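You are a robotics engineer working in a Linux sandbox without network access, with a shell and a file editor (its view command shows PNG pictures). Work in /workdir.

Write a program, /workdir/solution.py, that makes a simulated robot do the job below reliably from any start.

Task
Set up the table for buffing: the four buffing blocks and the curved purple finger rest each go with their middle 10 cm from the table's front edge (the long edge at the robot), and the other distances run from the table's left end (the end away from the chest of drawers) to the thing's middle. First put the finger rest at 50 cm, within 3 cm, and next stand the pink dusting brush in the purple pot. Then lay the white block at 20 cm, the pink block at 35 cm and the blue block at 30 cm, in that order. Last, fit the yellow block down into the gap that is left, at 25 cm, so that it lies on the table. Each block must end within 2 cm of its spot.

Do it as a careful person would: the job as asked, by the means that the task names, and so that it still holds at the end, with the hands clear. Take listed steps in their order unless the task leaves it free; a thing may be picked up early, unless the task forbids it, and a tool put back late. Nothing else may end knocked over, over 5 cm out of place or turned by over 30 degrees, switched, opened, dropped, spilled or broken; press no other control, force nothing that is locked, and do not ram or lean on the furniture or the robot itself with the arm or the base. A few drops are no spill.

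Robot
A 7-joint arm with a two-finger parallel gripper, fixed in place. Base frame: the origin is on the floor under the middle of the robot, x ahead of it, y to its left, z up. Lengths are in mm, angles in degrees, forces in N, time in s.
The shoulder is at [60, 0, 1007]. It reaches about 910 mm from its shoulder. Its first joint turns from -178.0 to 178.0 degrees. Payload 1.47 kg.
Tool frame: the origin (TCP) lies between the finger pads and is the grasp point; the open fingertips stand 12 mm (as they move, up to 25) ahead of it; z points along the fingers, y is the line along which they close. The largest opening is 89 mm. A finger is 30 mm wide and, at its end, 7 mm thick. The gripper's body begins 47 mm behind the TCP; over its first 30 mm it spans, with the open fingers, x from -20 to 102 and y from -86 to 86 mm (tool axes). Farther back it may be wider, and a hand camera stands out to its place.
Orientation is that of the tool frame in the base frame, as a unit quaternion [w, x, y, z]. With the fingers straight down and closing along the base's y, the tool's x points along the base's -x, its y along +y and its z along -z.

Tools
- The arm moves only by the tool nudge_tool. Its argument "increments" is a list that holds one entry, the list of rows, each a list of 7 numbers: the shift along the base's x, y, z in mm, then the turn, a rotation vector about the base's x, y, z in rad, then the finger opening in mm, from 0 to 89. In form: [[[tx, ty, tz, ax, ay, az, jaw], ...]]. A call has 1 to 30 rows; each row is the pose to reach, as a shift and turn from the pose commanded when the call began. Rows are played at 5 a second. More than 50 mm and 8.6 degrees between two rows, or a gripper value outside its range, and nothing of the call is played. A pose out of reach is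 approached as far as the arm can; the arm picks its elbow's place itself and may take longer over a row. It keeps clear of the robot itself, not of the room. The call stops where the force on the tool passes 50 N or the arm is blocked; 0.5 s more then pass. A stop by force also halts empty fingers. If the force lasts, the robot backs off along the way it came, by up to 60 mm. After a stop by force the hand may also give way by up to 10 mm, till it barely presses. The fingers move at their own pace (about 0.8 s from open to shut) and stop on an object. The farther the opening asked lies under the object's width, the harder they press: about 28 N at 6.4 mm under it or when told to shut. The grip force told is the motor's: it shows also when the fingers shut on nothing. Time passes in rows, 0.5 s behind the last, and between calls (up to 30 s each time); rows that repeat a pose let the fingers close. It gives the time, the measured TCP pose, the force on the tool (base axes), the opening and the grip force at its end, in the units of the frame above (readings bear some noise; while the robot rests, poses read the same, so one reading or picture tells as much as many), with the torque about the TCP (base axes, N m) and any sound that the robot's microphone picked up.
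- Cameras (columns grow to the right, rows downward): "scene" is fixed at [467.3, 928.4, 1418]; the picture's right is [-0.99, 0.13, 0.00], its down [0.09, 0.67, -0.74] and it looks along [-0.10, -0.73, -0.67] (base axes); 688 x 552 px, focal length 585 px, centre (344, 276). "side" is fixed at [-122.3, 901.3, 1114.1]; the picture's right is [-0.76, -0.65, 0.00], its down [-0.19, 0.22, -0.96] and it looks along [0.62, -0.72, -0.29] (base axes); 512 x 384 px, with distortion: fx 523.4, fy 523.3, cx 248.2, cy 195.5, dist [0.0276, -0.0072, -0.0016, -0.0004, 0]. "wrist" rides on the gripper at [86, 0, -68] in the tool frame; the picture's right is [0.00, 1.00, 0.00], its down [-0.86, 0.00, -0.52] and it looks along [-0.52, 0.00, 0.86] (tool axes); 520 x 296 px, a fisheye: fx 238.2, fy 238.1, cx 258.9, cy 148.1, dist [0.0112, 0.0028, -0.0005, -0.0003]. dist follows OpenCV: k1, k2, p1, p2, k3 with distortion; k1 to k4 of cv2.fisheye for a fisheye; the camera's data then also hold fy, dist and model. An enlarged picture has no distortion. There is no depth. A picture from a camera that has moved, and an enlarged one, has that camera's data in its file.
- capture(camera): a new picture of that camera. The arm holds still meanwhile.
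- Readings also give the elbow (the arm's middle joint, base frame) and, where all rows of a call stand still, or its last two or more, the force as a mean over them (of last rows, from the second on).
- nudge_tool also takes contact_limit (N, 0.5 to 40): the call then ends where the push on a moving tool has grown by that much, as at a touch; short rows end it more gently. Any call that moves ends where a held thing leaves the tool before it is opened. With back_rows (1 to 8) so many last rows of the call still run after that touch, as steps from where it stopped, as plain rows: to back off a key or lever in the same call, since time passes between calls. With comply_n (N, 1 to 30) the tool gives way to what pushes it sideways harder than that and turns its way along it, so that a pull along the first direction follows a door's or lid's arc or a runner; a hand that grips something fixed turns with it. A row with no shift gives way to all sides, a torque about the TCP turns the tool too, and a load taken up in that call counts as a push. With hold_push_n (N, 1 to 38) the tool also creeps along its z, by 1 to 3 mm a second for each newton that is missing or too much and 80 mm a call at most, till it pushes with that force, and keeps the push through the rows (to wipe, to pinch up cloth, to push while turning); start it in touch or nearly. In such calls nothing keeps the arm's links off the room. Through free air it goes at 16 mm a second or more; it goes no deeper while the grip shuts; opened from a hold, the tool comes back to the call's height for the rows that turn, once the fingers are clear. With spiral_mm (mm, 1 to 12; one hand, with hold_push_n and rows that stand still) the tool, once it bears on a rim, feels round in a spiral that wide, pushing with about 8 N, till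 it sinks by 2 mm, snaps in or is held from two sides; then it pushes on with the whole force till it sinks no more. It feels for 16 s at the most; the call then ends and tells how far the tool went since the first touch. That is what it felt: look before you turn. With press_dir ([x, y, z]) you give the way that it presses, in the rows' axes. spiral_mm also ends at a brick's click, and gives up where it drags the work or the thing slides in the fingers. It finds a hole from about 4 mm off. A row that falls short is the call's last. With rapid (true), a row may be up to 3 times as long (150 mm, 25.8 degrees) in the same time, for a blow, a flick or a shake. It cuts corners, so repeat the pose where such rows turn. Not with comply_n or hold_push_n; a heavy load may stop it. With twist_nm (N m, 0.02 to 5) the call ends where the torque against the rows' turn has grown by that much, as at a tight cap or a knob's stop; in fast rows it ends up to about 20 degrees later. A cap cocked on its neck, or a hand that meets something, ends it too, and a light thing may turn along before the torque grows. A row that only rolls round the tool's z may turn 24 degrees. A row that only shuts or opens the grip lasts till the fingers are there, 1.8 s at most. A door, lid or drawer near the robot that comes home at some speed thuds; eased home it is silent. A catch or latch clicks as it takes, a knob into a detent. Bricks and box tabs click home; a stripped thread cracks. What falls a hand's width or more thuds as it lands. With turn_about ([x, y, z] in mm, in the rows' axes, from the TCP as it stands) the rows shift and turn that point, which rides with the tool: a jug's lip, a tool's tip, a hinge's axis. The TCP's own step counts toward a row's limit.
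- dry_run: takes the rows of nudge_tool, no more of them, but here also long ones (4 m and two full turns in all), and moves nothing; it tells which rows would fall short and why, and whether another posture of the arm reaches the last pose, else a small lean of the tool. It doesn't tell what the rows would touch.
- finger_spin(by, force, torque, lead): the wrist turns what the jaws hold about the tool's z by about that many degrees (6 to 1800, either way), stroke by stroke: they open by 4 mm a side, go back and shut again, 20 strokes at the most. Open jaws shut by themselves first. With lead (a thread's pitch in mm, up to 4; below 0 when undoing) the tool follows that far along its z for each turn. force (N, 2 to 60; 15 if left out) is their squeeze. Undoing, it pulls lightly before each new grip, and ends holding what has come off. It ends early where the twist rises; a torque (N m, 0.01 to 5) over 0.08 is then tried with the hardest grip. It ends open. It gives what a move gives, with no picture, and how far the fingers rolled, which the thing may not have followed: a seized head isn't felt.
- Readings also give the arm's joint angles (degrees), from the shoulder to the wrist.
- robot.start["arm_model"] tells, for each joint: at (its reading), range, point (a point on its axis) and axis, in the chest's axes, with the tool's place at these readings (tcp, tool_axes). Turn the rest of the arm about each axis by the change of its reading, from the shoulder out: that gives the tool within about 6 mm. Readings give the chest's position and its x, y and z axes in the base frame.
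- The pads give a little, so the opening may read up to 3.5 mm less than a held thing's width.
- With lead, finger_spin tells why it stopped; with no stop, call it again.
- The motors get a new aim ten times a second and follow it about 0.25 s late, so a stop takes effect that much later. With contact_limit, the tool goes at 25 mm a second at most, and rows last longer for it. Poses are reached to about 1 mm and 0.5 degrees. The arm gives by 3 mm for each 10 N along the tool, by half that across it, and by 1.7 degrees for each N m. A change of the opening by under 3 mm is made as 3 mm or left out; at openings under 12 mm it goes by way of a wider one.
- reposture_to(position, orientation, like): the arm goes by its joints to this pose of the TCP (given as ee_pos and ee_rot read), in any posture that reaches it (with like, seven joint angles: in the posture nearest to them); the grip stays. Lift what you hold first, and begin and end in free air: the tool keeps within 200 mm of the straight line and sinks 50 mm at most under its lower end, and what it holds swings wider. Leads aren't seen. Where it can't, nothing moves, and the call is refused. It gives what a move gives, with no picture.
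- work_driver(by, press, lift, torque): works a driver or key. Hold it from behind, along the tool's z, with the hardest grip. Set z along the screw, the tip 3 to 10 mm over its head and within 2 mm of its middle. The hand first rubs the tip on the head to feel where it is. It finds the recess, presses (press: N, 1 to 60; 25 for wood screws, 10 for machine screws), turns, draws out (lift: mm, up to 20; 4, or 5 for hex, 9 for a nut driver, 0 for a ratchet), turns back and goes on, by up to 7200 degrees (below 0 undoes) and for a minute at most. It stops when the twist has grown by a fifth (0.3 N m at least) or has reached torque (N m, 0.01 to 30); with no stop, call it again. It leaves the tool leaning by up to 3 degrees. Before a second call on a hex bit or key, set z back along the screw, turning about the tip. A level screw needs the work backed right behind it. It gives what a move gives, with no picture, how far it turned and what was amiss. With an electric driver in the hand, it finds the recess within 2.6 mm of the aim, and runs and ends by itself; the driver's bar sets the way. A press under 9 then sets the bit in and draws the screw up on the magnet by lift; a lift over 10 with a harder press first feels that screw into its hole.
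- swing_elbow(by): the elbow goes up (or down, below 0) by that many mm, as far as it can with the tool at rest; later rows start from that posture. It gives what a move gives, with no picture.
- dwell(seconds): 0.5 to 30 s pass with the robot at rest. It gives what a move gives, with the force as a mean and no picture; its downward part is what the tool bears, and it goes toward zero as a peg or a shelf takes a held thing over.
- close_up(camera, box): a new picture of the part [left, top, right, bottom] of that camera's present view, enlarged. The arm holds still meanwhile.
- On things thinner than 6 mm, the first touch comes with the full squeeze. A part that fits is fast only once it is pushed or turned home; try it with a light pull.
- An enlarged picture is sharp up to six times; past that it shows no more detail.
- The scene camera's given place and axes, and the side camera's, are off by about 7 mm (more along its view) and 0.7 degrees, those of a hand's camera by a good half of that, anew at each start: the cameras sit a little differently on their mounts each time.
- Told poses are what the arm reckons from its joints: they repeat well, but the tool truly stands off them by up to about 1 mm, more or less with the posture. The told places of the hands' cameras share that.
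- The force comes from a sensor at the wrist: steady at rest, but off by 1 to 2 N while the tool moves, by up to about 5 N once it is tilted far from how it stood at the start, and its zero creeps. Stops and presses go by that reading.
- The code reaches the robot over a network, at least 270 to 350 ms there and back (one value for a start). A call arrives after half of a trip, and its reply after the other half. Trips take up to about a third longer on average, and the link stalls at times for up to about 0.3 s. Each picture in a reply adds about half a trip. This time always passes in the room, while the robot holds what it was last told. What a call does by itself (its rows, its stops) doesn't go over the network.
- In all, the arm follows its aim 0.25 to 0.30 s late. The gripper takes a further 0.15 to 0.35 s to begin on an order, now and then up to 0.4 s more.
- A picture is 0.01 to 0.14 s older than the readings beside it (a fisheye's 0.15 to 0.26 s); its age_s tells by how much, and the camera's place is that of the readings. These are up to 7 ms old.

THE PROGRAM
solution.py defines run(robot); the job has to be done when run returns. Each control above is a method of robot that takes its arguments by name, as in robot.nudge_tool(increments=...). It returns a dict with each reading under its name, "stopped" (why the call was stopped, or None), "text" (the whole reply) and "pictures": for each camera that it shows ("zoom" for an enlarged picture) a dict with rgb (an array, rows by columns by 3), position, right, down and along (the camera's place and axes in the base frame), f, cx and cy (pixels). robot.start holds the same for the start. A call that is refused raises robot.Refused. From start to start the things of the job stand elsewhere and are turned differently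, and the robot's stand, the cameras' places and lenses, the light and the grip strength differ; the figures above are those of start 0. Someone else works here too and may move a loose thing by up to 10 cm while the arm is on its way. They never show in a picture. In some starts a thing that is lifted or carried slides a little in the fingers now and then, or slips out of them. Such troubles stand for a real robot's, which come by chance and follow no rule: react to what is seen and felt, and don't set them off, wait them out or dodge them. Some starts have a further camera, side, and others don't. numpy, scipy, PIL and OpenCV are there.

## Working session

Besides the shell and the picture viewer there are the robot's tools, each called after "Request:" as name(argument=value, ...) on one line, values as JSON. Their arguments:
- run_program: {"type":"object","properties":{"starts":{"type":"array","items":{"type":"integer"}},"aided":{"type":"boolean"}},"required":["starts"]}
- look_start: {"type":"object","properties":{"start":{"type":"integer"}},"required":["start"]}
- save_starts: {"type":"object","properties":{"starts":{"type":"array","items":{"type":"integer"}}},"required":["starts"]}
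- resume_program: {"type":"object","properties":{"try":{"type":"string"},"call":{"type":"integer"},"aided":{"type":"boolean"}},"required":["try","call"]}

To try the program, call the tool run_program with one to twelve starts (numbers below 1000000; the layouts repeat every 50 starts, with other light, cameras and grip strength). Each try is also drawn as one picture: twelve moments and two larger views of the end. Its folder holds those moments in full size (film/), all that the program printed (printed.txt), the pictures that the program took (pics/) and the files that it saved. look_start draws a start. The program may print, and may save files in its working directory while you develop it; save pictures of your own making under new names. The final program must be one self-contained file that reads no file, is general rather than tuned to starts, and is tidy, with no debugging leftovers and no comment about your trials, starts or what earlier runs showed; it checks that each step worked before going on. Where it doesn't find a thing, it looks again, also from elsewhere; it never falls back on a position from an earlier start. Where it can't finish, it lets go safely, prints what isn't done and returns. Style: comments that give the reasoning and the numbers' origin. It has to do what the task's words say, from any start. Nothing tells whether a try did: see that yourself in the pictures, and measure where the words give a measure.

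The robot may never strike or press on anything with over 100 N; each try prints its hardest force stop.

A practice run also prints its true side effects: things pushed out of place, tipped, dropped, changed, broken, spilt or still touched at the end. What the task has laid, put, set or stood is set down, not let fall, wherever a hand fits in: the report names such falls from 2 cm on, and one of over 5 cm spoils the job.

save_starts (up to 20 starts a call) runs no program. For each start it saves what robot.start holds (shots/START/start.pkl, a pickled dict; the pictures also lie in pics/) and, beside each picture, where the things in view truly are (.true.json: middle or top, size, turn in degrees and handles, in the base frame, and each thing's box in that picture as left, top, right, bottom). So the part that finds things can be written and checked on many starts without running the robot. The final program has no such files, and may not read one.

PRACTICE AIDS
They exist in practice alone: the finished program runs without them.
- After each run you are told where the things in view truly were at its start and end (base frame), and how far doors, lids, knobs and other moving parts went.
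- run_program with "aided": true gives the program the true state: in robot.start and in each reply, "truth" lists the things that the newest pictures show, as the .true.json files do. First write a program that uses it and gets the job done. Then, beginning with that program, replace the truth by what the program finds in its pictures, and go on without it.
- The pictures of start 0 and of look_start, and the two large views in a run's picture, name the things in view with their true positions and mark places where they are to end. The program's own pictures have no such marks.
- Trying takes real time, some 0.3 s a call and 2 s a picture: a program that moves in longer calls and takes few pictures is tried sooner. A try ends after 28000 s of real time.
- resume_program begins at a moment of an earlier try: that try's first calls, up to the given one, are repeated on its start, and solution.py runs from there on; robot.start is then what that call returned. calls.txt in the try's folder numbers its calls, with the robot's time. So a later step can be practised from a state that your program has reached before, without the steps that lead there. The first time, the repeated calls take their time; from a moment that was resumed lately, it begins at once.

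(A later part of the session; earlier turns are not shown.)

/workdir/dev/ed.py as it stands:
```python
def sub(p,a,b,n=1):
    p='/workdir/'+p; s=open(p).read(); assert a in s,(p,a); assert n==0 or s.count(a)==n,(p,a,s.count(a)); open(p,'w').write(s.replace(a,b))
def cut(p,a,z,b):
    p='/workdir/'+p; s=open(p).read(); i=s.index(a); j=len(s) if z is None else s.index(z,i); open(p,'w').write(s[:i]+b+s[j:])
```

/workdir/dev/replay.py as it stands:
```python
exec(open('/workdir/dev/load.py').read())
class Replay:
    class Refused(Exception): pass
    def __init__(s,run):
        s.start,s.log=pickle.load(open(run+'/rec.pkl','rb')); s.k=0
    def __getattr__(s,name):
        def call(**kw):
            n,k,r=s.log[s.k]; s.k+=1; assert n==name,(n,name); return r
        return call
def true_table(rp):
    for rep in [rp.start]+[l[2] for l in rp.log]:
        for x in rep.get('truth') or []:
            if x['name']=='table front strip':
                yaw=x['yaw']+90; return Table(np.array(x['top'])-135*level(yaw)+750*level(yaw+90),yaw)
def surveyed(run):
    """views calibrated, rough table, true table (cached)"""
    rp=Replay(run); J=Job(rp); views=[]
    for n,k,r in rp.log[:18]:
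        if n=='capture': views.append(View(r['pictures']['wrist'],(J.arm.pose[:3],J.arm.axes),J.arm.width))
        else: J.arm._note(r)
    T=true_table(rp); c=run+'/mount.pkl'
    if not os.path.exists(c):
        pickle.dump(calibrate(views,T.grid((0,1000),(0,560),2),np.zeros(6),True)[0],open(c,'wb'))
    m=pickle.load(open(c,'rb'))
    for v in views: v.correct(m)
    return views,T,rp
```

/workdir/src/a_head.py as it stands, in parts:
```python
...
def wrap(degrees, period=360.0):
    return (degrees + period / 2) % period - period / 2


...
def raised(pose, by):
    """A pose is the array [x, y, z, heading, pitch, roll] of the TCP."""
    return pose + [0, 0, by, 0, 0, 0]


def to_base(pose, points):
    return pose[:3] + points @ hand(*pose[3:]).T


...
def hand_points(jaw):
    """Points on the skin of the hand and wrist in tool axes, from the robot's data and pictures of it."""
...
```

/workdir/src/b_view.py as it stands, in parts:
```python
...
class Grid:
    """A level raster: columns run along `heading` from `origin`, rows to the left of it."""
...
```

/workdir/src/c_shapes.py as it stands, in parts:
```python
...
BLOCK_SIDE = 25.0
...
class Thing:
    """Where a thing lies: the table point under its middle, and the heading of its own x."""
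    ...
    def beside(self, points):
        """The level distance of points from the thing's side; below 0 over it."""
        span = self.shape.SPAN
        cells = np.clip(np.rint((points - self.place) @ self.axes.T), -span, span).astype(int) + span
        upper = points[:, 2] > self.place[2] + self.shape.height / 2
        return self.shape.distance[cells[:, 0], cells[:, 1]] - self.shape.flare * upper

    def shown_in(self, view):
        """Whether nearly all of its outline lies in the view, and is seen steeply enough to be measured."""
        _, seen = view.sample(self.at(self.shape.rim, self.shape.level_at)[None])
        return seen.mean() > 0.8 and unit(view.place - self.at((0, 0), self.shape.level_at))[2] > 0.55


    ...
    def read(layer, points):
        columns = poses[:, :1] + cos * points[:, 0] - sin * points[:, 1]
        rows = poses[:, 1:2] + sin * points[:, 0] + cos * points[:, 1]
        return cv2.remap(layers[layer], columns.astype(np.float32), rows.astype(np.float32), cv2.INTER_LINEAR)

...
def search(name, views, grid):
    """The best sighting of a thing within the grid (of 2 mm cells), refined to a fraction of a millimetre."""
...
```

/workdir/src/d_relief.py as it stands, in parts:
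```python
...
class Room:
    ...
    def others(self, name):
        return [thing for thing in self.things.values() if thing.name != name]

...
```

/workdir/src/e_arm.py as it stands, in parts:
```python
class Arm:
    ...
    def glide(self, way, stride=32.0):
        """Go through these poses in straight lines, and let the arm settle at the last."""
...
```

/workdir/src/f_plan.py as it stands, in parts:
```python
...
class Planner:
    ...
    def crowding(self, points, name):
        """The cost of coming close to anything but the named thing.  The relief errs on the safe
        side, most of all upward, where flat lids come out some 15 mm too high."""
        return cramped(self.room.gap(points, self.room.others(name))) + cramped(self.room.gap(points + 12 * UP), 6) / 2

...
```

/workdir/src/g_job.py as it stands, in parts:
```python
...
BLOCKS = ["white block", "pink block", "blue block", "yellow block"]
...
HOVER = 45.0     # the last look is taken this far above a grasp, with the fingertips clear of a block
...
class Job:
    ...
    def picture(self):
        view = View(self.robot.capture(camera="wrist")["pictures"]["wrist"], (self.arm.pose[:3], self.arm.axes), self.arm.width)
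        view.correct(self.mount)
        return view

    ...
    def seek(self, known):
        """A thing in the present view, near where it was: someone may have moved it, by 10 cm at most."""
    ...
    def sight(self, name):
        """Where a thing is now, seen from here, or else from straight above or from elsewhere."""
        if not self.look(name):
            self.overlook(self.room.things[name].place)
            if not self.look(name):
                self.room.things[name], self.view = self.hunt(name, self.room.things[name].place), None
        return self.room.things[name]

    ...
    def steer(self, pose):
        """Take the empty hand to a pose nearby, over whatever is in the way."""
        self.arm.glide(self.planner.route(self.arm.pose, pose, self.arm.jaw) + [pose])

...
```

```bash
cd /workdir && cat src/f_plan.py
```

```text
# A way to take a thing: a Hold, the hand's pitch, and its turn off square, which the closing jaws undo.
Grip = collections.namedtuple("Grip", "hold pitch skew")
# A grip with its poses and jaw opening; `then` is what the caller's next step made of it.
Plan = collections.namedtuple("Plan", "cost grip pose opening then")
# A place for a thing, and how much less it is liked than the best.
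Spot = collections.namedtuple("Spot", "place heading cost")

PAD = np.array(list(itertools.product(np.linspace(-15, 15, 7), [0], np.linspace(-37, 0, 10))))
HOPELESS = 300.0    # no plan that costs more is tried
TIGHT = 45.0    # at about this cost, a finger would graze the thing beside the one it takes
ROOMY = 10.0    # mm of clearance that covers the errors of sight and of the arm with a good reserve


def cramped(gap, wanted=ROOMY):
    return (max(wanted - gap, 0) / 2) ** 2


def grip_pose(thing, grip):
    """The pose with the fingertips just above the table and the pads' touching part centred on the hold."""
    hold = grip.hold
    angles = [thing.heading + hold.turn + grip.skew, grip.pitch, 0]
    pad = (PAD + lead(hold.width) * UP) @ hand(*angles).T
    # A thin thing needs the pads down to the table; a thick one leaves room to spare.
    height = (1.5 if hold.width < 20 else 3.5) - pad[:, 2].min()
    touching = pad[pad[:, 2] + height < min(thing.shape.height, hold.width)]
    return np.array([*thing.at((hold.along, 0), height) - touching.mean(0) * [1, 1, 0], *angles])


def held_pose(thing, grip):
    """The hand's pose once the jaws have turned the thing square to them."""
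    return grip_pose(thing, grip._replace(skew=0))


def any_grips(shape):
    """All grips with their costs.  Leaning toward the robot is what brings far things within reach."""
    return [(hold.cost + abs(pitch) / 10 + abs(skew) / 2, Grip(hold, pitch, skew)) for hold in shape.holds
            for pitch in (-24, -12, 0, 12, 22, 30, 37, 43, 49, 55) for skew in range(-32, 33, 8)]


class Planner:
    def __init__(self, arm, room):
        self.arm, self.room = arm, room

    def crowding(self, points, name):
        """The cost of coming close to anything but the named thing.  The relief errs on the safe
        side, most of all upward, where flat lids come out some 15 mm too high."""
        return cramped(self.room.gap(points, self.room.others(name))) + cramped(self.room.gap(points + 12 * UP), 6) / 2

    def strain(self, pose):
        """The hand comes down to a pose from straight above, so it has to reach both."""
        low = self.arm.strain(pose)
        return low if low == np.inf else max(low, self.arm.strain(raised(pose, 60)))

    def passable(self, start, end):
        """Whether the arm can go straight from pose to pose; a leaning hand that swings round may straighten the wrist."""
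        return all(self.arm.strain(raised(pose, 30)) < np.inf for pose in between(start, end, 30, 8))

    def grasp(self, thing, grips, then=lambda grip, pose, budget: (0, None)):
        """The cheapest of the grips, or None.  then(grip, pose, budget) gives (cost, result) for what follows."""
        best = Plan(HOPELESS, None, None, None, None)
        for cost, grip in sorted(grips):
            if cost >= best.cost:
                break
            pose = grip_pose(thing, grip)
            cost += self.strain(pose)
            if cost >= best.cost:
                continue
            if grip.skew:
                turned = to_base(pose, to_tool(held_pose(thing, grip), thing.body()))
                cost += cramped(self.room.gap(turned, self.room.others(thing.name)), 3)
            options = []
            for margin in (13, 9, 6.5, 4.5):
                opening = min(round(grip.hold.width + 2 * margin + 0.7 * abs(grip.skew)), 89)
                points = to_base(pose, hand_points(opening))
                options.append((cramped(self.room.gap(points, [thing]), 12) / 3 + self.crowding(points, thing.name), opening))
            squeeze, opening = min(options)
            if cost + squeeze < best.cost:
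                pose = self.arm.unwound(pose)
                more, result = then(grip, pose, best.cost - cost - squeeze)
                if cost + squeeze + more < best.cost:
                    best = Plan(cost + squeeze + more, grip, pose, opening, result)
        return best if best.grip else None

    def put(self, name, spots, grip, start, budget=HOPELESS):
        """The cheapest of the spots for a thing so held at `start`: (cost, (the thing there, the hand's pose))."""
        best = budget, None
        opening = round(min(grip.hold.width + 10, 89))
        for spot in sorted(spots, key=lambda spot: spot.cost):
            if spot.cost >= best[0]:
                break
            there = Thing(name, spot.place, spot.heading)
            pose = held_pose(there, grip)
            cost = spot.cost + self.strain(pose)
            if cost < best[0]:
                # A spot is no good where the thing itself would land on another.
                cost += np.inf if self.room.gap(there.body(), self.room.others(name)) < 2 else \
                    self.crowding(np.vstack([to_base(pose, hand_points(opening)), there.body()]), name)
            if cost < best[0] and self.passable(start, self.arm.unwound(pose)):
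                best = cost, (there, self.arm.unwound(pose))
        return best if best[1] else (np.inf, None)

    def shove(self, thing):
        """The first and last pose of the shut fingers for pushing a block lengthwise, or None.
        45 mm bare enough of its end for the pads (30 mm)."""
        best = TIGHT, None
        for way, end, pitch, aside in itertools.product((1, -1), (0, 180), (-24, 0, 22, 37), (-5, 5)):
            ahead = Thing(thing.name, thing.at((45 * way, 0)), thing.heading)
            poses = [grip_pose(Thing(thing.name, thing.at((0, aside)), thing.heading), Grip(Hold(along * way, end, 25, 0), pitch, 0))
                     for along in (-80, -18)]
            leading_end = ahead.at([(along * way, 0) for along in (20, 35, 47)], 12)
            points = np.vstack([to_base(pose, hand_points(0)) for pose in poses] + [leading_end])
            cost = max(map(self.strain, poses)) + self.crowding(points, thing.name) + abs(pitch) / 10
            if cost < best[0] and self.room.table.measure(leading_end).min() > 20:
                best = cost, [self.arm.unwound(pose) for pose in poses]
        return best[1]

    def detours(self, start, end):
        """Poses to go by: all over the table's front part, and squarely behind the end."""
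        table = self.room.table
        yield end + [*110 * table.back, 0, 0, 0]
        for place in itertools.product(range(100, 900, 60), range(110, 420, 60)):
            place = table.at(*place)[:2]
            first, second = math.dist(place, start[:2]), math.dist(place, end[:2])
            yield np.r_[place, (start + (end - start) * first / (first + second))[2:]]

    def route(self, start, end, jaw, load=None):
        """Poses from above start to above end that lift the hand and its load (tool points) over all
        in between, and no higher than needed: what slips out then has the least way to fall."""
        things, points, options = list(self.room.things.values()), hand_points(round(jaw)), [[start, end]]
        if load is not None:
            points = np.vstack([points, load])
            options += [[start, detour, end] for detour in self.detours(start, end)]
        best = np.inf, None
        for corners in options:
            way = [start] + [pose for a, b in zip(corners, corners[1:]) for pose in between(a, b, 18, 6)]
            if 0.3 * len(way) >= best[0]:
                continue
            # The start may lie close to things, so the margin grows to its 14 mm only on the way.
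            depths = [self.room.depth(to_base(pose, points), things, min(14, 3 + math.dist(pose[:2], start[:2]) / 4))
                      for pose in way]
            lifts = np.maximum(ndimage.maximum_filter1d(depths, 5) + 15, 0)
            cost = 0.3 * len(way) + lifts.max() / 4 + ((lifts / 60) ** 2).sum()
            if load is not None and cost < best[0]:
                # What slips out over another thing may knock it or stay lying on it.
                shadows = [to_base(pose, load) * [1, 1, 0] + self.room.table.height * UP for pose in way]
                cost += 2 * sum(self.room.depth(shadow, things, 0) > 0 for shadow in shadows)
            way = [raised(pose, lift) for pose, lift in zip(way, lifts)]
            if cost < best[0] and all(self.arm.strain(pose) < np.inf for pose in way[1:]):
                best = cost, way
        if best[1] is None:
            raise Mishap("no clear way was found")
        return best[1]
```

```bash
cd /workdir && cat src/g_job.py
```

```text
FROM_FRONT = 100.0
FROM_LEFT = {"finger rest": 500.0, "white block": 200.0, "pink block": 350.0, "blue block": 300.0, "yellow block": 250.0}
BLOCKS = ["white block", "pink block", "blue block", "yellow block"]
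ORDER = ["finger rest", "brush", *BLOCKS]
ATTEMPTS = 10

# Where the hand camera surveys the table from: mm from the left end, from the front edge and above
# the top, then the hand's heading against the table's and its pitch.  The first four see the edges.
STATIONS = [(500, 30, 330, -25, 0), (250, 0, 330, 10, 0), (130, 130, 320, -95, 38), (120, 120, 310, -130, 25),
            (170, 360, 320, -160, 25), (400, 400, 330, -180, 22), (620, 400, 320, -180, 22),
            (850, 400, 330, -170, 22), (720, 170, 320, -75, 5), (400, 210, 350, -180, 20)]
ALOFT = 210.0    # the TCP's height for travel: the tallest things are 120, a jump may sag 50, the fingers lead by 25
HOVER = 45.0     # the last look is taken this far above a grasp, with the fingertips clear of a block

# The hand leans over the tuft and takes the ferrule, so that it is above the brush once that stands on its handle.
STANDING_GRIPS = [(abs(pitch - 50) / 3, Grip(Hold(15, 0, 15, 0), pitch, 0)) for pitch in (50, 42)]
BRUSH_SLOPE = 3.3    # degrees: lying, it rests on the handle's end and on the thicker tuft


class Job:
    def __init__(self, robot):
        self.robot, self.arm = robot, Arm(robot)
        self.mount = np.zeros(6)
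        self.table = self.room = self.planner = self.view = None
        self.snags = collections.Counter()    # grips that went wrong are less liked the next time
        self.grip_in_use = None

    # Seeing

    def picture(self):
        view = View(self.robot.capture(camera="wrist")["pictures"]["wrist"], (self.arm.pose[:3], self.arm.axes), self.arm.width)
        view.correct(self.mount)
        return view

    def go_to(self, station):
        *place, heading, pitch = station
        angles = [self.table.heading + heading, pitch, 0]
        if self.room:
            self.rise()
        self.arm.jump(self.within_reach(np.array([*self.table.at(*place) - hand(*angles) @ CAMERA, *angles])))

    def view_from(self, station):
        self.go_to(station)
        return self.picture()

    def overlook(self, place, heading=180):
        """Put the camera straight above a place, with the fingers out of its way."""
        self.go_to((*self.table.measure(place), 305, heading, 20))

    def find_table(self):
        """Place the table roughly from afar, then trace its edges from close by.  Returns those views."""
        start = self.robot.start["pictures"]
        far = [View(start["scene"]), View(start["wrist"], (self.arm.pose[:3], self.arm.axes), self.arm.width)]
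        for azimuth in (0, -60, 60, -120, 120, None):
            self.table = spot_table(far)
            if self.table:
                views = [self.view_from(station) for station in STATIONS[:4]]
                self.table = trace_table(views, self.table)
                if self.table:
                    return views
                far += views
            if azimuth is not None:
                self.arm.jump(np.array([*(self.arm.shoulder + 380 * level(azimuth) + 60 * UP), azimuth + 40, 0, 0]))
                far.append(self.picture())
        raise Mishap("the table was not found")

    def feel_height(self, seen):
        """Sight gives the table's height within about 6 mm, a fingertip within 1 mm.
        A touch far off the height seen was on a thing, and is tried beside it."""
        for from_left in (500, 600, 400, 700):
            self.table.corner[2] = seen
            pose = np.array([*self.table.at(from_left, 80, lead(30)), self.table.heading + 180, 0, 0])
            self.arm.jump(raised(pose, ALOFT))
            self.arm.set_jaw(30)
            pose = self.arm.unwound(pose)
            self.arm.glide([raised(pose, 40)])
            touched = self.arm.feel(raised(pose, -16))
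            felt = self.arm.pose[2] - lead(30)
            self.arm.glide([raised(pose, ALOFT)])
            if touched and abs(felt - seen) < 14:
                return felt
        raise Mishap("the table's top was not felt where it was seen")

    def survey(self):
        views = self.find_table()
        views += [self.view_from(station) for station in STATIONS[4:]]
        self.mount, seen = calibrate(views, self.table.grid((0, 1000), (0, 560), 2), self.mount, False)
        self.table = Table([*self.table.corner[:2], self.feel_height(seen)], self.table.heading)
        self.mount, _ = calibrate(views, self.table.grid((0, 1000), (0, 560), 2), self.mount, True)
        self.table = trace_table(views[:6], self.table)
        if self.table is None:
            raise Mishap("the table's edges were not found again")
        things = []
        for name in ORDER + ["pot"]:
            thing = search(name, views, self.work_area())
            # A thing that was moved meanwhile blurs in the joint view, but shows in single ones.
            singles = (search(name, [view], self.work_area()) for view in views[::-1])
            things.append(next((found for found in itertools.chain([thing], singles) if found.sure), None) or self.hunt(name))
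        self.room = Room(self.table, things, *relief(views, self.table, things))
        self.planner = Planner(self.arm, self.room)

    def work_area(self):
        return self.table.grid((-40, 1100), (-40, 640), 2)

    def hunt(self, name, near=None):
        """Look for a thing from one station after another, nearest first."""
        stations = STATIONS if near is None else sorted(STATIONS, key=lambda s: np.linalg.norm(self.table.at(*s[:2]) - near))
        views = []
        for station in stations:
            views.append(self.view_from(station))
            thing = search(name, views[-1:], self.work_area())
            if thing.sure and thing.shown_in(views[-1]):
                return thing
        thing = search(name, views, self.work_area())
        if not thing.sure:
            raise Mishap(f"the {name} was not found")
        return thing

    def seek(self, known):
        """A thing in the present view, near where it was: someone may have moved it, by 10 cm at most."""
        def at_level(above):
            reach = 110 + known.shape.radius
            origin = [*known.place[:2], self.table.height + above]
            return search(known.name, [self.view], Grid(origin, known.heading, (-reach, reach), (-reach, reach), 2))

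        def lies_on_a_block(thing):
            return thing.sure and any(other.name in BLOCKS and other.beside(thing.place[None])[0] < 0
                                      for other in self.room.others(thing.name))

        thing = at_level(0)
        if known.shape.holds and (lies_on_a_block(thing) or not thing.sure):
            on_top = at_level(BLOCK_SIDE)
            if lies_on_a_block(on_top) and on_top.score > thing.score:
                return on_top
        return thing

    def look(self, *wanted):
        """Bring all things in view up to date.  Returns whether all the wanted ones were seen."""
        self.view, seen = self.picture(), set()
        for name, known in list(self.room.things.items()):
            if name in wanted or known.shown_in(self.view):
                thing = self.seek(known)
                if thing.sure and thing.shown_in(self.view):
                    heading = known.heading + wrap(thing.heading - known.heading, thing.shape.period)
                    self.room.things[name] = Thing(name, thing.place, heading, thing.score)
                    seen.add(name)
        return seen.issuperset(wanted)

    def sight(self, name):
        """Where a thing is now, seen from here, or else from straight above or from elsewhere."""
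        if not self.look(name):
            self.overlook(self.room.things[name].place)
            if not self.look(name):
                self.room.things[name], self.view = self.hunt(name, self.room.things[name].place), None
        return self.room.things[name]

    # Moving

    def within_reach(self, pose):
        """A pose high in the air, drawn toward the robot until it is reached with ease.  The wrist
        also stays over the table's front part, as a lamp may overhang the back."""
        inward = np.r_[unit((self.arm.shoulder - pose[:3])[:2]), 0, 0, 0, 0]
        while self.arm.posture(pose)[0] < 20 or self.table.measure(to_base(pose, -self.arm.length * UP))[1] > 420:
            pose = pose + 10 * inward
        return self.arm.unwound(pose)

    def aloft(self, pose):
        return self.within_reach(raised(pose, max(self.table.height + ALOFT - pose[2], 0)))

    def steer(self, pose):
        """Take the empty hand to a pose nearby, over whatever is in the way."""
        self.arm.glide(self.planner.route(self.arm.pose, pose, self.arm.jaw) + [pose])

    def rise(self):
        if self.arm.pose[2] < self.table.height + ALOFT - 10:
            self.steer(self.aloft(self.arm.pose))
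        if self.arm.jaw < 80:
            self.arm.set_jaw(80)    # the fingers hide less when they are apart

    def travel(self, pose):
        """Take the empty hand high above a pose."""
        self.rise()
        self.arm.jump(self.aloft(pose))

    def carry(self, pose, load):
        """Take the held thing, given as tool points, to above a pose, as low as the way allows."""
        self.arm.glide(self.planner.route(self.arm.pose, pose, self.arm.width, load))
        self.check_hold()

    def check_hold(self):
        if not self.arm.is_holding():
            raise Slip("the fingers are empty")

    def shove(self, name):
        """Push a block out from beside a thing that leaves no room for a finger."""
        thing = self.room.things[name]
        poses = self.planner.shove(thing)
        if poses is None:
            return
        self.travel(poses[0])
        self.arm.set_jaw(0)
        self.steer(raised(poses[0], HOVER))
        if self.arm.feel(poses[0], 4):
            raise Mishap(f"the fingers met something at the end of the {name}")
        self.arm.feel(poses[1])
        clear = self.arm.pose + 0.1 * (poses[0] - poses[1])
        self.arm.glide([clear, raised(clear, HOVER)])
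        self.room.things[name] = Thing(name, thing.place + 45 * unit(poses[1] - poses[0])[:3], thing.heading)

    def pick(self, name, grips, then):
        """Take a thing and return the plan for it.  Each look from nearer corrects the plan."""
        def plan_for(choice):
            plan = self.planner.grasp(self.room.things[name], [(cost + self.snags[name, grip], grip) for cost, grip in choice], then)
            if plan is None:
                raise Mishap(f"no grip on the {name} was found")
            return plan

        earlier, may_shove = np.full(3, np.inf), True
        for _ in range(4):
            self.travel(plan_for(grips).pose)
            sighted = self.sight(name).place
            plan = plan_for(grips)
            if plan.cost > TIGHT and name in BLOCKS and may_shove:
                may_shove = False
                self.shove(name)
                continue
            if np.abs(plan.pose - self.arm.pose)[[0, 1, 3]].max() > 60:
                self.travel(plan.pose)
            self.arm.jaw = max(plan.opening, 46)    # closer together, the fingers hide a block's sides
            self.steer(raised(plan.pose, HOVER))
            # If it can't be made out from here, two sightings from higher up that agree will do.
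            if math.dist(sighted, self.room.things[name].place if self.look(name) else earlier) < 15:
                break
            earlier = sighted
        else:
            raise Mishap(f"the {name} does not stay where it is seen")
        plan = plan_for([(0, plan.grip)])
        self.grip_in_use = name, plan.grip
        self.arm.jaw = plan.opening
        self.arm.glide([raised(plan.pose, HOVER - 4), raised(plan.pose, HOVER - 8)])
        if self.arm.feel(plan.pose, 4):
            if self.arm.pose[2] > plan.pose[2] + 4:
                raise Mishap(f"the fingers met something on the way down to the {name}")
            self.arm.glide([raised(self.arm.pose, 1.5)])
        self.arm.set_jaw(0)
        if not -9 < self.arm.width - plan.grip.hold.width < 6:
            self.arm.set_jaw(plan.opening)
            raise Mishap(f"the fingers did not close on the {name}")
        return plan

    def shift(self, name, spots):
        """Move a thing to the best of these spots; should all be taken meanwhile, park it."""
        plan = self.pick(name, any_grips(SHAPES[name]), functools.partial(self.planner.put, name, spots))
        there, pose = plan.then
        with self.holding(name, plan) as load:
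            self.carry(pose, load)
            self.look()
            if self.room.gap(there.body(), self.room.others(name)) < 2:
                _, free = self.planner.put(name, spots + self.parking(there.place, 30), plan.grip, pose)
                if free is None:
                    raise Mishap(f"no free place for the {name} was found")
                self.carry(free[1], load)
            self.set_down()
        self.arm.glide([raised(self.arm.pose, HOVER + 10)])

    @contextlib.contextmanager
    def holding(self, name, plan):
        """While a thing is held it is no obstacle; afterwards it is expected under the hand.
        If it is still held firmly after a mishap, it goes back to where it was taken from."""
        thing = self.room.things.pop(name)
        load = to_tool(held_pose(thing, plan.grip), thing.body())
        try:
            yield load
        except Mishap as mishap:
            if self.arm.is_holding() and not isinstance(mishap, Slip):
                self.carry(plan.pose, load)
                self.set_down()
            raise
        finally:
            heading = self.arm.pose[3] - plan.grip.hold.turn
            middle = held_pose(Thing(name, np.zeros(3), heading), plan.grip)
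            self.room.things[name] = Thing(name, [*(self.arm.pose - middle)[:2], self.table.height], heading)

    def set_down(self):
        """Lower what is held until it bears on something, and open just enough to free it."""
        lowest = to_base(self.arm.pose, hand_points(round(self.arm.width)))[:, 2].min() - self.table.height
        self.arm.feel(raised(self.arm.pose, -lowest - 4))
        self.check_hold()
        self.arm.set_jaw(self.arm.width + 12)

    def parking(self, near, cost=0.0):
        """Spots in the front part of the table, off the row that the things are to end in."""
        places = [self.table.at(from_left, from_front) for from_left in range(150, 900, 40) for from_front in range(100, 320, 40)
                  if from_front > 210 or from_left > 600]
        return [Spot(place, self.table.heading + heading, cost + np.linalg.norm(place - near) / 30)
                for place in places for heading in range(0, 360, 90)]

    # The steps

    def goal(self, name):
        return self.table.at(FROM_LEFT[name], FROM_FRONT)

    def goal_spots(self, name):
        """Blocks lie side by side, end on to the edge, as only so do they fit 5 cm apart."""
        if name == "finger rest":
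            headings = [(self.room.things[name].heading + turned, abs(turned) / 45) for turned in range(-180, 180, 20)]
        else:
            headings = [(self.table.heading, 0), (self.table.heading + 180, 0)]
        return [Spot(self.goal(name) + aside * self.table.right + back * self.table.back, heading, cost + aside ** 2 / 2 + back ** 2 / 5)
                for aside in (0, -3, 3) for back in (0, -4, 4, -8) for heading, cost in headings]

    def in_place(self, name):
        """Within about half the allowance; the other half is left for the errors of sight."""
        thing = self.room.things[name]
        aside, back = np.abs(self.table.measure(thing.place) - [FROM_LEFT[name], FROM_FRONT])
        if name == "finger rest":
            return math.hypot(aside, back) < 16
        return aside < 7 and back < 11 and abs(wrap(thing.heading - self.table.heading, 180)) < 7

    def lay(self, name):
        spots = self.goal_spots(name)
        bodies = [Thing(name, spot.place, spot.heading).body() for spot in spots]
        for other in self.room.others(name):
            if other.shape.holds and max(self.room.gap(body, [other]) for body in bodies) < 2:
                self.shift(other.name, self.parking(other.place))
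                self.sight(other.name)
        self.shift(name, spots)
        self.sight(name)
        return self.in_place(name)

    def upright(self, grip, start, budget=HOPELESS):
        """The best pose that holds the brush upright over the middle of the pot, the fingertips dipping into its mouth."""
        brush, pot = Thing("brush", np.zeros(3), 0.0), self.room.things["pot"]
        tip = to_tool(held_pose(brush, grip), brush.at((-57, 0), 6.5))
        best = np.inf, None
        for heading in range(0, 360, 10):
            pose = np.array([0, 0, 0, heading, grip.pitch + BRUSH_SLOPE - 90, 0])
            fingertip = to_base(pose, hand_points(15))[:, 2].min()
            pose[:3] = pot.place - to_base(pose, tip) * [1, 1, 0] + (POT_HEIGHT - 9 - fingertip) * UP
            cost = self.planner.strain(pose)
            if cost < min(best[0], budget):
                pose, points = self.arm.unwound(pose), to_base(pose, hand_points(30))
                others = [thing for thing in self.room.others("pot") if thing.name != "brush"]
                cost += cramped(self.room.gap(points, others), 20) + cramped(self.room.gap(points), 12) / 2
                cost += abs(pose[3] - start[3]) / 200
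                best = min(best, (cost, pose), key=lambda option: option[0])
        return best

    def standing_cost(self, brush):
        plan = self.planner.grasp(brush, STANDING_GRIPS)
        return plan.cost if plan else np.inf

    def staging_spots(self):
        """Spots for the brush in the free front strip, by how well it can be taken from there for standing."""
        places = [self.table.at(from_left, from_front) for from_left in range(200, 800, 60) for from_front in (90, 130)]
        brushes = [Thing("brush", place, self.table.heading + heading) for place in places for heading in range(0, 360, 30)]
        pot = self.room.things["pot"].place
        return [Spot(brush.place, brush.heading, min(self.standing_cost(brush), 60) + np.linalg.norm(brush.place - pot) / 40)
                for brush in brushes]

    def stand_brush(self):
        # Far out, the hand can only lean toward the robot; so the brush is first laid down within easy reach.
        for _ in range(3):
            if self.standing_cost(self.room.things["brush"]) < 25:
                break
            self.shift("brush", self.staging_spots())
            self.sight("brush")
        plan = self.pick("brush", STANDING_GRIPS, self.upright)
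        with self.holding("brush", plan) as load:
            # Should it slide in the fingers, its end hangs lower; 15 mm are allowed for that.
            pose = plan.then
            load = np.vstack([load, load - 15 * UP @ hand(*pose[3:])])
            for _ in range(4):
                self.carry(pose, load)
                seen = self.look("pot")
                before, (_, pose) = pose, self.upright(plan.grip, pose)
                if pose is None:
                    raise Mishap("the pot is out of reach")
                if seen and np.abs(pose - before).max() < 12:
                    break
            else:
                raise Mishap("the pot was not found")
            self.arm.glide([raised(pose, self.arm.pose[2] - pose[2])])
            # Once the handle is in, the hand moves on by 8 mm, which keeps the fingers off the near rim.
            if self.arm.feel(pose + [*8 * level(pose[3]), 0, 0, 0]) and self.arm.pose[2] > pose[2] + 25:
                raise Mishap("the brush did not go into the pot")
            self.check_hold()
            self.arm.set_jaw(30)    # lets the tuft (25 mm) pass, and still fits into the mouth
            self.arm.glide([self.arm.pose + [*(-50 * self.arm.axes[:, 2]), 0, 0, 0]], 10)
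            self.arm.glide([raised(self.arm.pose, 40)])
        return self.brush_in_pot()

    def brush_in_pot(self):
        """Look into the pot from above.  Empty, it is purple all over, bluer than it is red; no part of the brush is."""
        pot = self.room.things.pop("filled pot", None) or self.room.things["pot"]
        self.room.things["pot"] = Thing("pot", pot.place, 0.0)
        for heading in (180, 130, 230):
            self.overlook(pot.place, heading)
            if self.look("pot"):
                break
        else:
            self.room.things["pot"] = self.hunt("pot", pot.place)
            raise Mishap("the pot could not be looked into")
        pot = self.room.things["pot"]
        colour, seen = self.view.sample(pot.at(inside(MOUTH, 1.5, 2), POT_HEIGHT)[None])
        share = (colour[..., 2] < colour[..., 1])[seen].mean()
        self.share = share
        if share < 0.08:
            self.room.things.setdefault("brush", Thing("brush", pot.place, 0.0))
            return False
        self.room.things.pop("brush", None)
        self.room.things["filled pot"] = Thing("filled pot", self.room.things.pop("pot").place, 0.0)
        return True

    def let_go(self):
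        """Put down what is still held, and take the hand up: if no way over things is found, straight up."""
        with contextlib.suppress(Mishap):
            if self.arm.is_holding():
                self.set_down()
        if self.arm.jaw == 0:
            self.arm.set_jaw(self.arm.width + 12)
        try:
            self.rise()
        except Mishap:
            self.arm.glide([self.aloft(self.arm.pose)])

    def do(self, name):
        for attempt in range(ATTEMPTS):
            self.grip_in_use = None
            try:
                if name != "brush":
                    done = self.lay(name)
                else:
                    done = attempt > 0 and self.brush_in_pot() or self.stand_brush()
                if done:
                    return True
            except Mishap as mishap:
                print(f"{name}: {mishap}")
                self.snags[self.grip_in_use] += 0 if isinstance(mishap, Slip) else 4
                self.let_go()
        return False

    def undone(self):
        """Look everything over from above, and list the steps that no longer hold."""
        failed = [] if self.brush_in_pot() else ["brush"]
        self.overlook(self.table.at(330, FROM_FRONT + 30))
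        if not self.look(*FROM_LEFT):
            for name in FROM_LEFT:
                self.overlook(self.room.things[name].place)
                self.sight(name)
        for name in FROM_LEFT:
            # 6 mm of the allowance are left for the errors of sight.
            if np.linalg.norm(self.room.things[name].place - self.goal(name)) > (24 if name == "finger rest" else 14):
                failed.append(name)
        return sorted(failed, key=ORDER.index)


def run(robot):
    job = Job(robot)
    to_do = list(ORDER)
    try:
        job.survey()
        for _ in range(3):
            while to_do and job.do(to_do[0]):
                to_do.pop(0)
            if to_do:
                break
            to_do = job.undone()
            if not to_do:
                break
    except Mishap as mishap:
        print(f"Giving up: {mishap}")
        with contextlib.suppress(Mishap):
            if job.room:
                job.let_go()
    print("Not done: " + ", ".join(to_do) if to_do else "The table is set up.")
```

```bash
cd /workdir && cat dev/devtail.py dev/inject.py dev/ed.py dev/score.py dev/lg.sh; ls runs dev
```

```text
# ---- dev only
import pickle, time, traceback
class _Rec:
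    def __init__(s, robot):
        s._r = robot; s.start = robot.start; s.Refused = robot.Refused; s.log = []; s.truth = robot.start.get('truth'); s.clock=0
    def __getattr__(s, name):
        def call(**kw):
            try: rep = getattr(s._r, name)(**kw)
            except s._r.Refused as e:
                s.log.append((name, kw, ('refused', str(e)))); raise
            s.log.append((name, kw, rep)); s.clock = rep.get('clock', s.clock)
            if rep.get('truth'): s.truth = rep['truth']
            if 'ee_pos' in rep:
                print(len(s.log), name, {k: v for k, v in kw.items() if k == 'contact_limit'}, 'rows', len(kw['increments'][0]) if 'increments' in kw else '', rep['clock'], rep['ee_pos'], 'w', rep['gripper_width'], 'F', rep['ft_force'], 'j', [round(j) for j in rep['joint angles']], 'elb', round(rep['elbow'][2]), (rep['stopped'] or '').replace('the force on the tool changed by as much as was asked; the commanded pose now lies on the row\'s line, as far along as the tool got','TOUCH')[:250], _inhand(rep), file=_LOG, flush=True)
            return rep
        return call
def _truths(truth):
    out = []
    for t in truth or []:
        n = {'glitter finger rest': 'finger rest', 'dusting brush': 'brush', 'brush pot': 'pot', 'buffing block': 'block'}.get(t['name'])
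        if n: out.append((n, np.array(t['centre']), t['yaw'] + (56 if n == 'finger rest' else 0), t.get('tilt', 0)))
    return out
def _inhand(rep):
    tr = _truths(rep.get('truth')); p = np.array(rep['ee_pos'])
    if rep['grasp_force'] < 10 or not tr: return ''
    x = min(tr, key=lambda x: np.linalg.norm(x[1] - p)); w, a, b, c = rep['ee_rot']
    return 'HELD %s tool%s h%.0f tilt %s' % (x[0], np.round((x[1] - p) @ Rotation.from_quat([a, b, c, w]).as_matrix()), x[1][2] - 760, x[3])
def _trace(cls, name, show):
    inner = getattr(cls, name)
    def outer(self, *a, **k):
        t0 = time.process_time(); r = inner(self, *a, **k)
        text = show(self, a, r)
        if text: print('   ', name, text, '(%.1fs)' % (time.process_time() - t0), file=_LOG, flush=True)
        return r
    setattr(cls, name, outer)
def _show_things(job, a, r):
    out = [str(a), str(r)]
    for n, t in job.room.things.items():
        if getattr(t, '_shown', 0) or not t.score: continue
        t._shown = 1
        s = '%s uv%s h%.0f s%.2f' % (n + ' up' * int(t.place[2] > job.table.height + 5), np.round(job.table.measure(t.place)).astype(int), wrap(t.heading - job.table.heading), t.score)
        tr = [x for x in _truths(job.robot.truth) if n.endswith(x[0])]
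        if tr:
            x = min(tr, key=lambda x: np.linalg.norm((x[1] - t.place)[:2]))
            s += ' err%s %.1f' % (np.round((t.place - x[1])[:2], 1), wrap(t.heading - x[2], t.shape.period))
        out.append(s)
    return '\n          '.join(out)
_trace(Job, 'look', _show_things)
_trace(Job, 'survey', lambda j, a, r: 'table %s %.2f mount %s ' % (np.round(j.table.corner, 1), j.table.heading, np.round(j.mount, 2)) + _show_things(j, a, r))
_trace(Job, 'pick', lambda j, a, r: '%s cost %.1f %s open %.0f pose %s width %.1f' % (a[0], r.cost, r.grip, r.opening, np.round(r.pose), j.arm.width))
_trace(Job, 'hunt', lambda j, a, r: '%s %s %.2f' % (a[0], np.round(j.table.measure(r.place)), r.score))
_trace(Job, 'shove', lambda j, a, r: 'SHOVED')
_trace(Job, 'let_go', lambda j, a, r: 'RECOVERED')
_trace(Planner, 'route', lambda p, a, r: 'len %d top %.0f lift %.0f' % (len(r), max(q[2] for q in r) - p.room.table.height, max(q[2] for q in r) - max(a[0][2], a[1][2])) if len(a) > 3 else '')
_trace(Job, 'brush_in_pot', lambda j, a, r: '%s share %.2f' % (r, j.share))
_run = run
def run(robot):
    global _LOG
    _LOG = open('log.txt', 'w'); rec = _Rec(robot)
    try: _run(rec)
    except Exception: traceback.print_exc(file=_LOG); print(traceback.format_exc()[-600:])
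    finally:
        pickle.dump((rec.start, rec.log), open('rec.pkl', 'wb')); _LOG.close(); print('clock', rec.clock, 'cpu %.0f' % time.process_time())


# ---- fault injection (dev only): by the layout's finger rest position
_carry = Job.carry
_fired = set()
def _drop(job, name, uv, heading=None, lift=None, pitch=None):
    """take the held thing's middle to uv and let it fall"""
    a = job.arm; pose = a.pose.copy(); pose[2] += 60; a.glide([pose])
    if heading is not None: pose[3] += wrap(heading + job.table.heading - pose[3], 180)
    mid = to_base(pose, job._load).mean(0); pose[:2] += (job.table.at(*uv) - mid)[:2]; a.glide([pose])
    pose[2] -= to_base(pose, job._load)[:, 2].min() - job.table.height - lift; a.glide([pose])
    a.set_jaw(a.width + 9); a.glide([raised(a.pose, 60)]); a.set_jaw(0); print('INJECT', name, file=_LOG); raise Slip('injected')
def carry(job, pose, load):
    name = job.grip_in_use[0]; job._load = load; th = job.room.things; T = job.table
    key = name + ('!' if job.grip_in_use[1].hold.along == 15 else '')
    if key in PLAN and key not in _fired:
        _fired.add(key); PLAN[key](job, name, th, T)
    return _carry(job, pose, load)
Job.carry = carry
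def _uv(T, t, du=0, dv=0): return T.measure(t.place) + [du, dv]
PLANS = [
 {'brush': lambda j, n, th, T: _drop(j, n, _uv(T, th['yellow block'], 0, 0), 70, 40),
  'blue block': lambda j, n, th, T: _drop(j, n, _uv(T, th['pink block'], -3, 8), 0, 40),
  'yellow block': lambda j, n, th, T: _drop(j, n, _uv(T, th['blue block'], -28, 3), 0, 30)},
 {'brush': lambda j, n, th, T: _drop(j, n, _uv(T, th['blue block'], -35, 0), 80, 95),
  'pink block': lambda j, n, th, T: _drop(j, n, _uv(T, th['blue block'], 40, 0), 60, 40),
  'yellow block': lambda j, n, th, T: _drop(j, n, _uv(T, th['white block'], 16, 5), 0, 40)},
 {'brush': lambda j, n, th, T: _drop(j, n, (290, 372), 60, 55),
  'brush!': lambda j, n, th, T: (_carry(j, j.upright(j.grip_in_use[1], j.arm.pose)[1] - [*60 * T.back, -20, 0, 0, 0][:2] + [0] * 0 if False else j.upright(j.grip_in_use[1], j.arm.pose)[1], j._load), _drop(j, n, _uv(T, th['pot'], 0, -50), None, 110)),
  'blue block': lambda j, n, th, T: _drop(j, n, _uv(T, th['pink block'], 20, 30), 15, 40)},
]
_run2 = run
def run(robot):
    global PLAN
    x = [t for t in robot.start['truth'] if t['name'] == 'glitter finger rest'][0]['centre']
    PLAN = PLANS[{516: 0, 574: 1, 524: 2}.get(round(x[0]), round(x[0]) % 3)]
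    _run2(robot)
def sub(p,a,b,n=1):
    p='/workdir/'+p; s=open(p).read(); assert a in s,(p,a); assert n==0 or s.count(a)==n,(p,a,s.count(a)); open(p,'w').write(s.replace(a,b))
def cut(p,a,z,b):
    p='/workdir/'+p; s=open(p).read(); i=s.index(a); j=len(s) if z is None else s.index(z,i); open(p,'w').write(s[:i]+b+s[j:])
import sys
a=sys.argv[1:]; sys.argv=sys.argv[:1]
exec(open('/workdir/dev/replay.py').read())
for run in sorted(sum([glob.glob('/workdir/runs/%s*'%x) for x in a],[])):
    rp=Replay(run); T=true_table(rp); L=open(run+'/log.txt').read()
    last={}
    for n,k,r in rp.log:
        if isinstance(r,dict) and r.get('truth'):
            t=truths(r['truth']); nb=sum(x['name']=='buffing block' for x in r['truth'])
            last.update(t if nb==4 else {k:v for k,v in t.items() if k in('rest','pot','brush')})
    e=[np.round(T.measure(last[k][0])-[FROM_LEFT[FULL[k]],100]).astype(int).tolist() for k in('rest','white','pink','blue','yellow') if k in last]
    print(run[-8:],*e,'brush z',last['brush'][0][2],'calls',len(rp.log),'hunts',L.count('hunt '),'unseen',L.count('False'),'rec',L.count('RECOVERED'),'maxlift',max([int(x.split('lift ')[1].split()[0]) for x in L.split('\n') if ' lift ' in x] or [0]),'TB' if 'Traceback' in L else '')
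#!/bin/sh
# lg.sh RUN fromcall tocall : compact log
awk -v a=$2 -v b=$3 '/^[0-9]+ /{k=$1} k>=a && k<=b' /workdir/runs/$1*/log.txt | sed -E "s/nudge_tool \{\}/n/; s/nudge_tool \{'contact_limit': 3.0\}/feel/; s/reposture_to \{\} rows/jump/; s/ F \[[^]]*\]//; s/ elb [0-9]+//; s/hold=Hold//; s/^ +/ /; s/; the commanded pose is now the measured one//" | cut -c1-190 | awk '/^[0-9]/{printf "\n%s",$0;next}{printf " |%s",$0}'
dev:
arm0.py
base.py
devtail.py
ed.py
errs.py
good_014.py
inject.py
lg.sh
load.py
moved.py
plan50.py
probe3.py
probe4.py
replay.py
score.py
show.py
t1.py
t10.py
t11.py
t12.py
t2.py
t3.py
t4.py
t5.py
t6.py
t7.py
t8.py
t9.py

runs:
002_start1
005_start0
006_start0
007_start27
008_start27
008_start4
009_start11
009_start18
009_start2
009_start22
009_start35
009_start36
009_start7
009_start77
010_start0
011_start101
011_start102
011_start103
011_start104
011_start105
011_start106
011_start107
011_start108
011_start109
011_start110
011_start111
011_start177
012_start136
012_start161
013_start102
013_start121
013_start135
013_start136
013_start143
013_start177
014_start153
014_start155
014_start156
014_start158
014_start159
014_start162
014_start163
014_start164
014_start165
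014_start166
014_start167
014_start169
015_start153
015_start155
015_start156
```

```bash
cd /workdir && cat > /tmp/e1.py <<'EOF'
exec(open('/workdir/dev/ed.py').read())
cut('src/g_job.py', '    def seek(self, known):', '    def sight(self, name):', '''    def seek(self, known, wanted):
        """A thing in the present view, near where it was: someone may have moved it, by 10 cm at most.
        A wanted one is also looked for on top of a block, where it may have fallen."""
        def at_level(above):
            reach = 110 + known.shape.radius
            origin = [*known.place[:2], self.table.height + above]
            return search(known.name, [self.view], Grid(origin, known.heading, (-reach, reach), (-reach, reach), 2))

        def lies_on_a_block(thing):
            return thing.sure and any(other.name in BLOCKS and other.beside(thing.place[None])[0] < 0
                                      for other in self.room.others(thing.name))

        thing = at_level(0)
        if wanted and known.shape.holds and (lies_on_a_block(thing) or not thing.sure):
            on_top = at_level(BLOCK_SIDE)
            if lies_on_a_block(on_top):
                return on_top
        return thing

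    def look(self, *wanted):
        """Bring all things in view up to date.  Returns whether all the wanted ones were seen."""
        self.view, seen = self.picture(), set()
        for name, known in list(self.room.things.items()):
            if name in wanted or known.shown_in(self.view):
                thing = self.seek(known, name in wanted)
                if thing.sure and thing.shown_in(self.view):
                    heading = known.heading + wrap(thing.heading - known.heading, thing.shape.period)
                    self.room.things[name] = Thing(name, thing.place, heading, thing.score)
                    seen.add(name)
        return seen.issuperset(wanted)

''')
sub('src/g_job.py', '''            self.arm.jaw = max(plan.opening, 46)    # closer together, the fingers hide a block's sides
            self.steer(raised(plan.pose, HOVER))
''', '''            # Less than 46 mm apart, the fingers hide a block's sides; they stay wider where there is room.
            hover = raised(plan.pose, HOVER)
            roomy = self.planner.crowding(to_base(hover, hand_points(46)), name) < 1
            self.arm.jaw = max(plan.opening, 46) if roomy else plan.opening
            self.steer(hover)
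''')
sub('src/g_job.py', '''        self.arm.jaw = plan.opening
        self.arm.glide([raised(plan.pose, HOVER - 4), raised(plan.pose, HOVER - 8)])
''', '''        self.arm.jaw = plan.opening
        self.arm.glide([raised(plan.pose, HOVER - 4), raised(plan.pose, HOVER - 8)])
''')
EOF
python3 /tmp/e1.py; sh dev/lg.sh 015_start155 20 75 | cut -c1-420 | head -70
```

```text
21 jump  31.6 [313.8, 352.0, 997.5] w 88.8 j [53, -8, 1, 120, 0, 67, 54]  
22 n rows 3 34.1 [314.1, 352.0, 998.0] w 29.7 j [53, -8, 1, 120, 0, 68, 54]  
23 n rows 8 36.5 [313.7, 352.7, 827.3] w 29.7 j [52, 6, 2, 135, 0, 39, 54]  
24 feel rows 20 40.7 [314.2, 352.4, 785.4] w 29.7 j [52, 12, 2, 136, -1, 32, 55] stopped in row 16: TOUCH 
25 n rows 9 43.3 [313.9, 352.6, 997.8] w 29.7 j [50, -8, 4, 120, 1, 67, 53]   | survey table [236.  846.6 760.4] 0.30 mount [ 4.43  2.33 10.29  0.3  -0.19  0.6 ] () | None | finger rest uv[852 335] h53 s0.84 err[1.2 0.9] -1.1 | brush uv[347 474] h82 s0.58 err[-0.6  0.2] -1.1 | white block uv[235 211] h-0 s0.84 err[-1.1 -0.1] 0.1 | pink block uv[583 225] h-0 s0.60 err[-0.2  0.5] 0.2 | blue block uv[448 208] h-1 s0.63 
26 n rows 3 62.6 [313.9, 352.7, 997.6] w 80.4 j [50, -8, 4, 120, 1, 67, 53]  
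27 jump  67.5 [579.3, 1.3, 970.2] w 80.4 j [-1, 10, 1, 105, 0, 66, -143]   | look ('finger rest',) | True | finger rest uv[852 335] h54 s1.08 err[1.5 0.9] -0.1 (0.2s)
29 jump  72.7 [579.2, 2.2, 970.6] w 80.4 j [4, 9, -4, 105, 1, 66, 36]  
30 n rows 12 76.5 [578.8, 1.2, 833.5] w 59.1 j [0, 19, 0, 116, 0, 45, 36]   | look ('finger rest',) | True | finger rest uv[850 334] h50 s0.70 err[0.3 2.1] -3.6 (0.1s)
32 n rows 4 78.7 [578.2, 2.6, 825.5] w 59.1 j [1, 20, -1, 116, 0, 44, 40]  
33 feel rows 11 81.8 [578.4, 2.9, 788.6] w 59.1 j [1, 24, -1, 117, 0, 39, 40]  
34 n rows 3 84.3 [578.2, 3.5, 788.8] w 33.3 j [1, 24, -1, 117, 1, 39, 40]  HELD finger rest tool[ 0.  7. 18.] h11 tilt 0 | pick finger rest cost 1.5 Grip((along=6, turn=90, width=33, cost=0), pitch=0, skew=0) open 59 pose [578.   3. 789. 140.   0.   0.] width 33.3 (0.4s) | route len 28 top 43 lift 15 (1.3s)
35 n rows 26 91.7 [350.7, 318.3, 803.4] w 33.3 j [27, 10, 20, 136, -6, 35, 89]  HELD finger rest tool[ 1.  7. 17.] h26 tilt 0
36 n rows 4 93.3 [341.8, 352.1, 803.7] w 33.3 j [30, 13, 21, 132, -8, 36, 94]  HELD finger rest tool[ 1.  7. 18.] h26 tilt 0 | look () | True (0.0s)
38 feel rows 9 96.1 [341.9, 352.2, 788.8] w 33.3 j [31, 15, 20, 133, -9, 33, 95] stopped in row 8: TOUCH HELD finger rest tool[-0.  7. 18.] h11 tilt 0
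39 n rows 3 98.0 [341.9, 352.2, 788.8] w 45.3 j [31, 15, 20, 133, -9, 33, 95]  
40 n rows 4 99.6 [342.0, 351.6, 844.1] w 45.3 j [30, 7, 22, 131, -4, 42, 91]   | look ('finger rest',) | True | blue block uv[448 207] h-0 s0.86 err[-1.3 -0.4] 0.0 | finger rest uv[498  97] h55 s0.85 err[-2.5  2.5] 2.3 (0.2s)
42 n rows 12 104.7 [342.3, 351.5, 970.3] w 45.3 j [29, -4, 22, 121, 2, 63, 87]  
43 n rows 3 106.7 [342.3, 351.4, 970.2] w 80.4 j [29, -4, 22, 121, 2, 63, 87]  
44 jump  111.0 [684.8, 465.8, 970.2] w 80.4 j [27, 46, 3, 65, 51, 48, -82]   | look ('brush',) | True | brush uv[345 474] h83 s0.73 err[-0.   1.9] 0.1 | white block uv[234 211] h-0 s0.70 err[-0.9  0.5] 0.1 | yellow block uv[309 217] h-0 s0.40 err[-0.3 -0.9] 0.0 (1.1s)
46 n rows 12 116.8 [709.2, 485.3, 834.4] w 46.5 j [26, 66, 6, 50, 50, 44, -87]   | look ('brush',) | True | brush uv[344 475] h83 s0.76 err[1.  2.8] 0.0 (0.5s)
48 n rows 4 119.3 [710.9, 485.9, 827.7] w 41.1 j [26, 68, 7, 49, 50, 44, -87]  
49 feel rows 11 122.4 [711.4, 486.1, 789.5] w 41.1 j [26, 73, 8, 46, 50, 42, -89]  
50 n rows 3 124.4 [711.3, 486.0, 789.3] w 12.9 j [26, 73, 8, 46, 50, 43, -89]  HELD brush tool[-4. -0. 25.] h10 tilt 17 | pick brush cost 11.3 Grip((along=-12, turn=180, width=15, cost=0.39112720688094155), pitch=49, skew=0) open 41 pose [711. 486. 790. 263.  49.   0.] width 12.9 (2.4s)
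51 n rows 4 126.1 [710.6, 485.9, 849.5] w 12.9 j [26, 66, 7, 49, 48, 46, -85]  HELD brush tool[-4. -0. 25.] h70 tilt 17
52 n rows 11 129.1 [444.2, 414.3, 852.1] w 12.9 j [21, 18, 23, 126, 97, 22, -129]  HELD brush tool[-4. -0. 25.] h73 tilt 17
53 n rows 4 130.7 [439.7, 415.0, 881.3] w 12.9 j [21, 13, 24, 128, 92, 22, -121]  HELD brush tool[-4.  0. 25.] h102 tilt 17
54 n rows 3 132.6 [439.9, 415.1, 881.3] w 22.5 j [21, 13, 24, 128, 92, 22, -121]  
55 n rows 4 134.2 [440.4, 414.7, 941.6] w 22.5 j [20, 5, 23, 128, 80, 26, -106]  
56 n rows 3 136.0 [440.3, 414.8, 941.5] w 0.0 j [20, 5, 23, 128, 80, 26, -106]  HELD pot tool[-130.  -15.   66.] h40 tilt 0 |INJECT brush
57 n rows 3 138.1 [440.4, 414.8, 941.5] w 12.0 j [20, 5, 23, 128, 80, 26, -106]  
58 n rows 6 140.1 [440.1, 414.8, 970.0] w 12.0 j [20, 2, 23, 128, 74, 28, -99]  
59 n rows 3 142.6 [440.1, 414.8, 969.9] w 80.1 j [20, 2, 23, 128, 74, 28, -99]   | let_go RECOVERED (0.0s)
60 jump  146.6 [541.9, 429.6, 971.8] w 80.1 j [46, 24, 0, 90, -18, 54, 54]   | look ('pot',) | False | brush uv[454 224] h102 s0.65 err[-0.8  0.1] 2.5 (2.5s)
62 jump  151.5 [540.4, 453.0, 972.2] w 80.1 j [51, 45, -1, 53, -19, 86, 102]   | look ('pot',) | False | white block uv[234 211] h-0 s0.80 err[-0.5  0.7] -0.1 | pink block uv[583 226] h-0 s0.78 err[0.7 1.1] 0.2 | yellow block uv[307 217] h-0 s0.56 err[-0.4  0.9] 0.2 | brush uv[453 224] h101 s0.70 err[-0.5  0.5] 1.3 (3.5s)
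64 jump  158.8 [562.6, 385.8, 971.9] w 80.1 j [34, 18, 3, 100, 6, 43, -18]   | look ('pot',) | False | white block uv[235 211] h-0 s0.88 err[-0.4 -0.4] -0.1 | pink block uv[583 225] h-0 s0.68 err[0.3 1. ] 0.0 | yellow block uv[307 217] h-0 s0.53 err[-0.4  0.4] 0.1 (0.8s)
66 jump  162.4 [583.4, 448.4, 995.1] w 80.1 j [45, 32, 0, 75, -18, 59, 52]  
68 jump  165.4 [391.6, 446.8, 1016.9] w 80.1 j [55, 7, 4, 104, -20, 60, 68]   | hunt pot [466. 180.] 0.79 (0.3s) | let_go RECOVERED (0.0s)
70 jump  168.3 [361.0, 382.2, 972.4] w 80.1 j [54, -4, 4, 125, -22, 51, 70]   | look ('pot',) | True | white block uv[236 211] h-0 s0.85 err[-0.4 -0.9] -0.2 | pink block uv[583 225] h-0 s0.83 err[-0.5  0.8] 0.0 | blue block uv[457  93] h-15 s0.56 err[-0.1  0.4] 0.2 | yellow block uv[308 217] h-0 s0.56 err[-0.2 -0.2] 0.0 | pot uv[466 180] h-1 s0.90 err[-0.8 -0.1] -0.3 | finger rest uv[500  99] h53 s1.07 err[-0.1  1.1]
72 jump  179.3 [470.6, 343.6, 970.6] w 80.1 j [38, 6, -5, 113, 26, 55, -80]   | look ('brush',) | True | pink block uv[583 225] h-0 s0.79 err[-0.4  1. ] -0.2 | blue block uv[455  88] h-15 s0.31 err[-4.7  2.3] 0.4 | pot uv[465 180] h-1 s0.91 err[-0.9  0.3] -0.4 | finger rest uv[500  99] h52 s0.81 err[-0.6  0.9] -0.8 | brush uv[454 224] h99 s0.60 err[-0.5 -0.2] -0.9 (2.0s)
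74 n rows 13 189.6 [472.1, 342.6, 836.8] w 48.9 j [30, 18, 5, 121, 32, 36, -90]   | look ('brush',) | False | blue block uv[456  92] h-15 s0.51 err[-0.5  0.7] -0.0 | finger rest uv[499  95] h61 s0.63 err[-4.2  1.7] 8.2 (1.4s)
```

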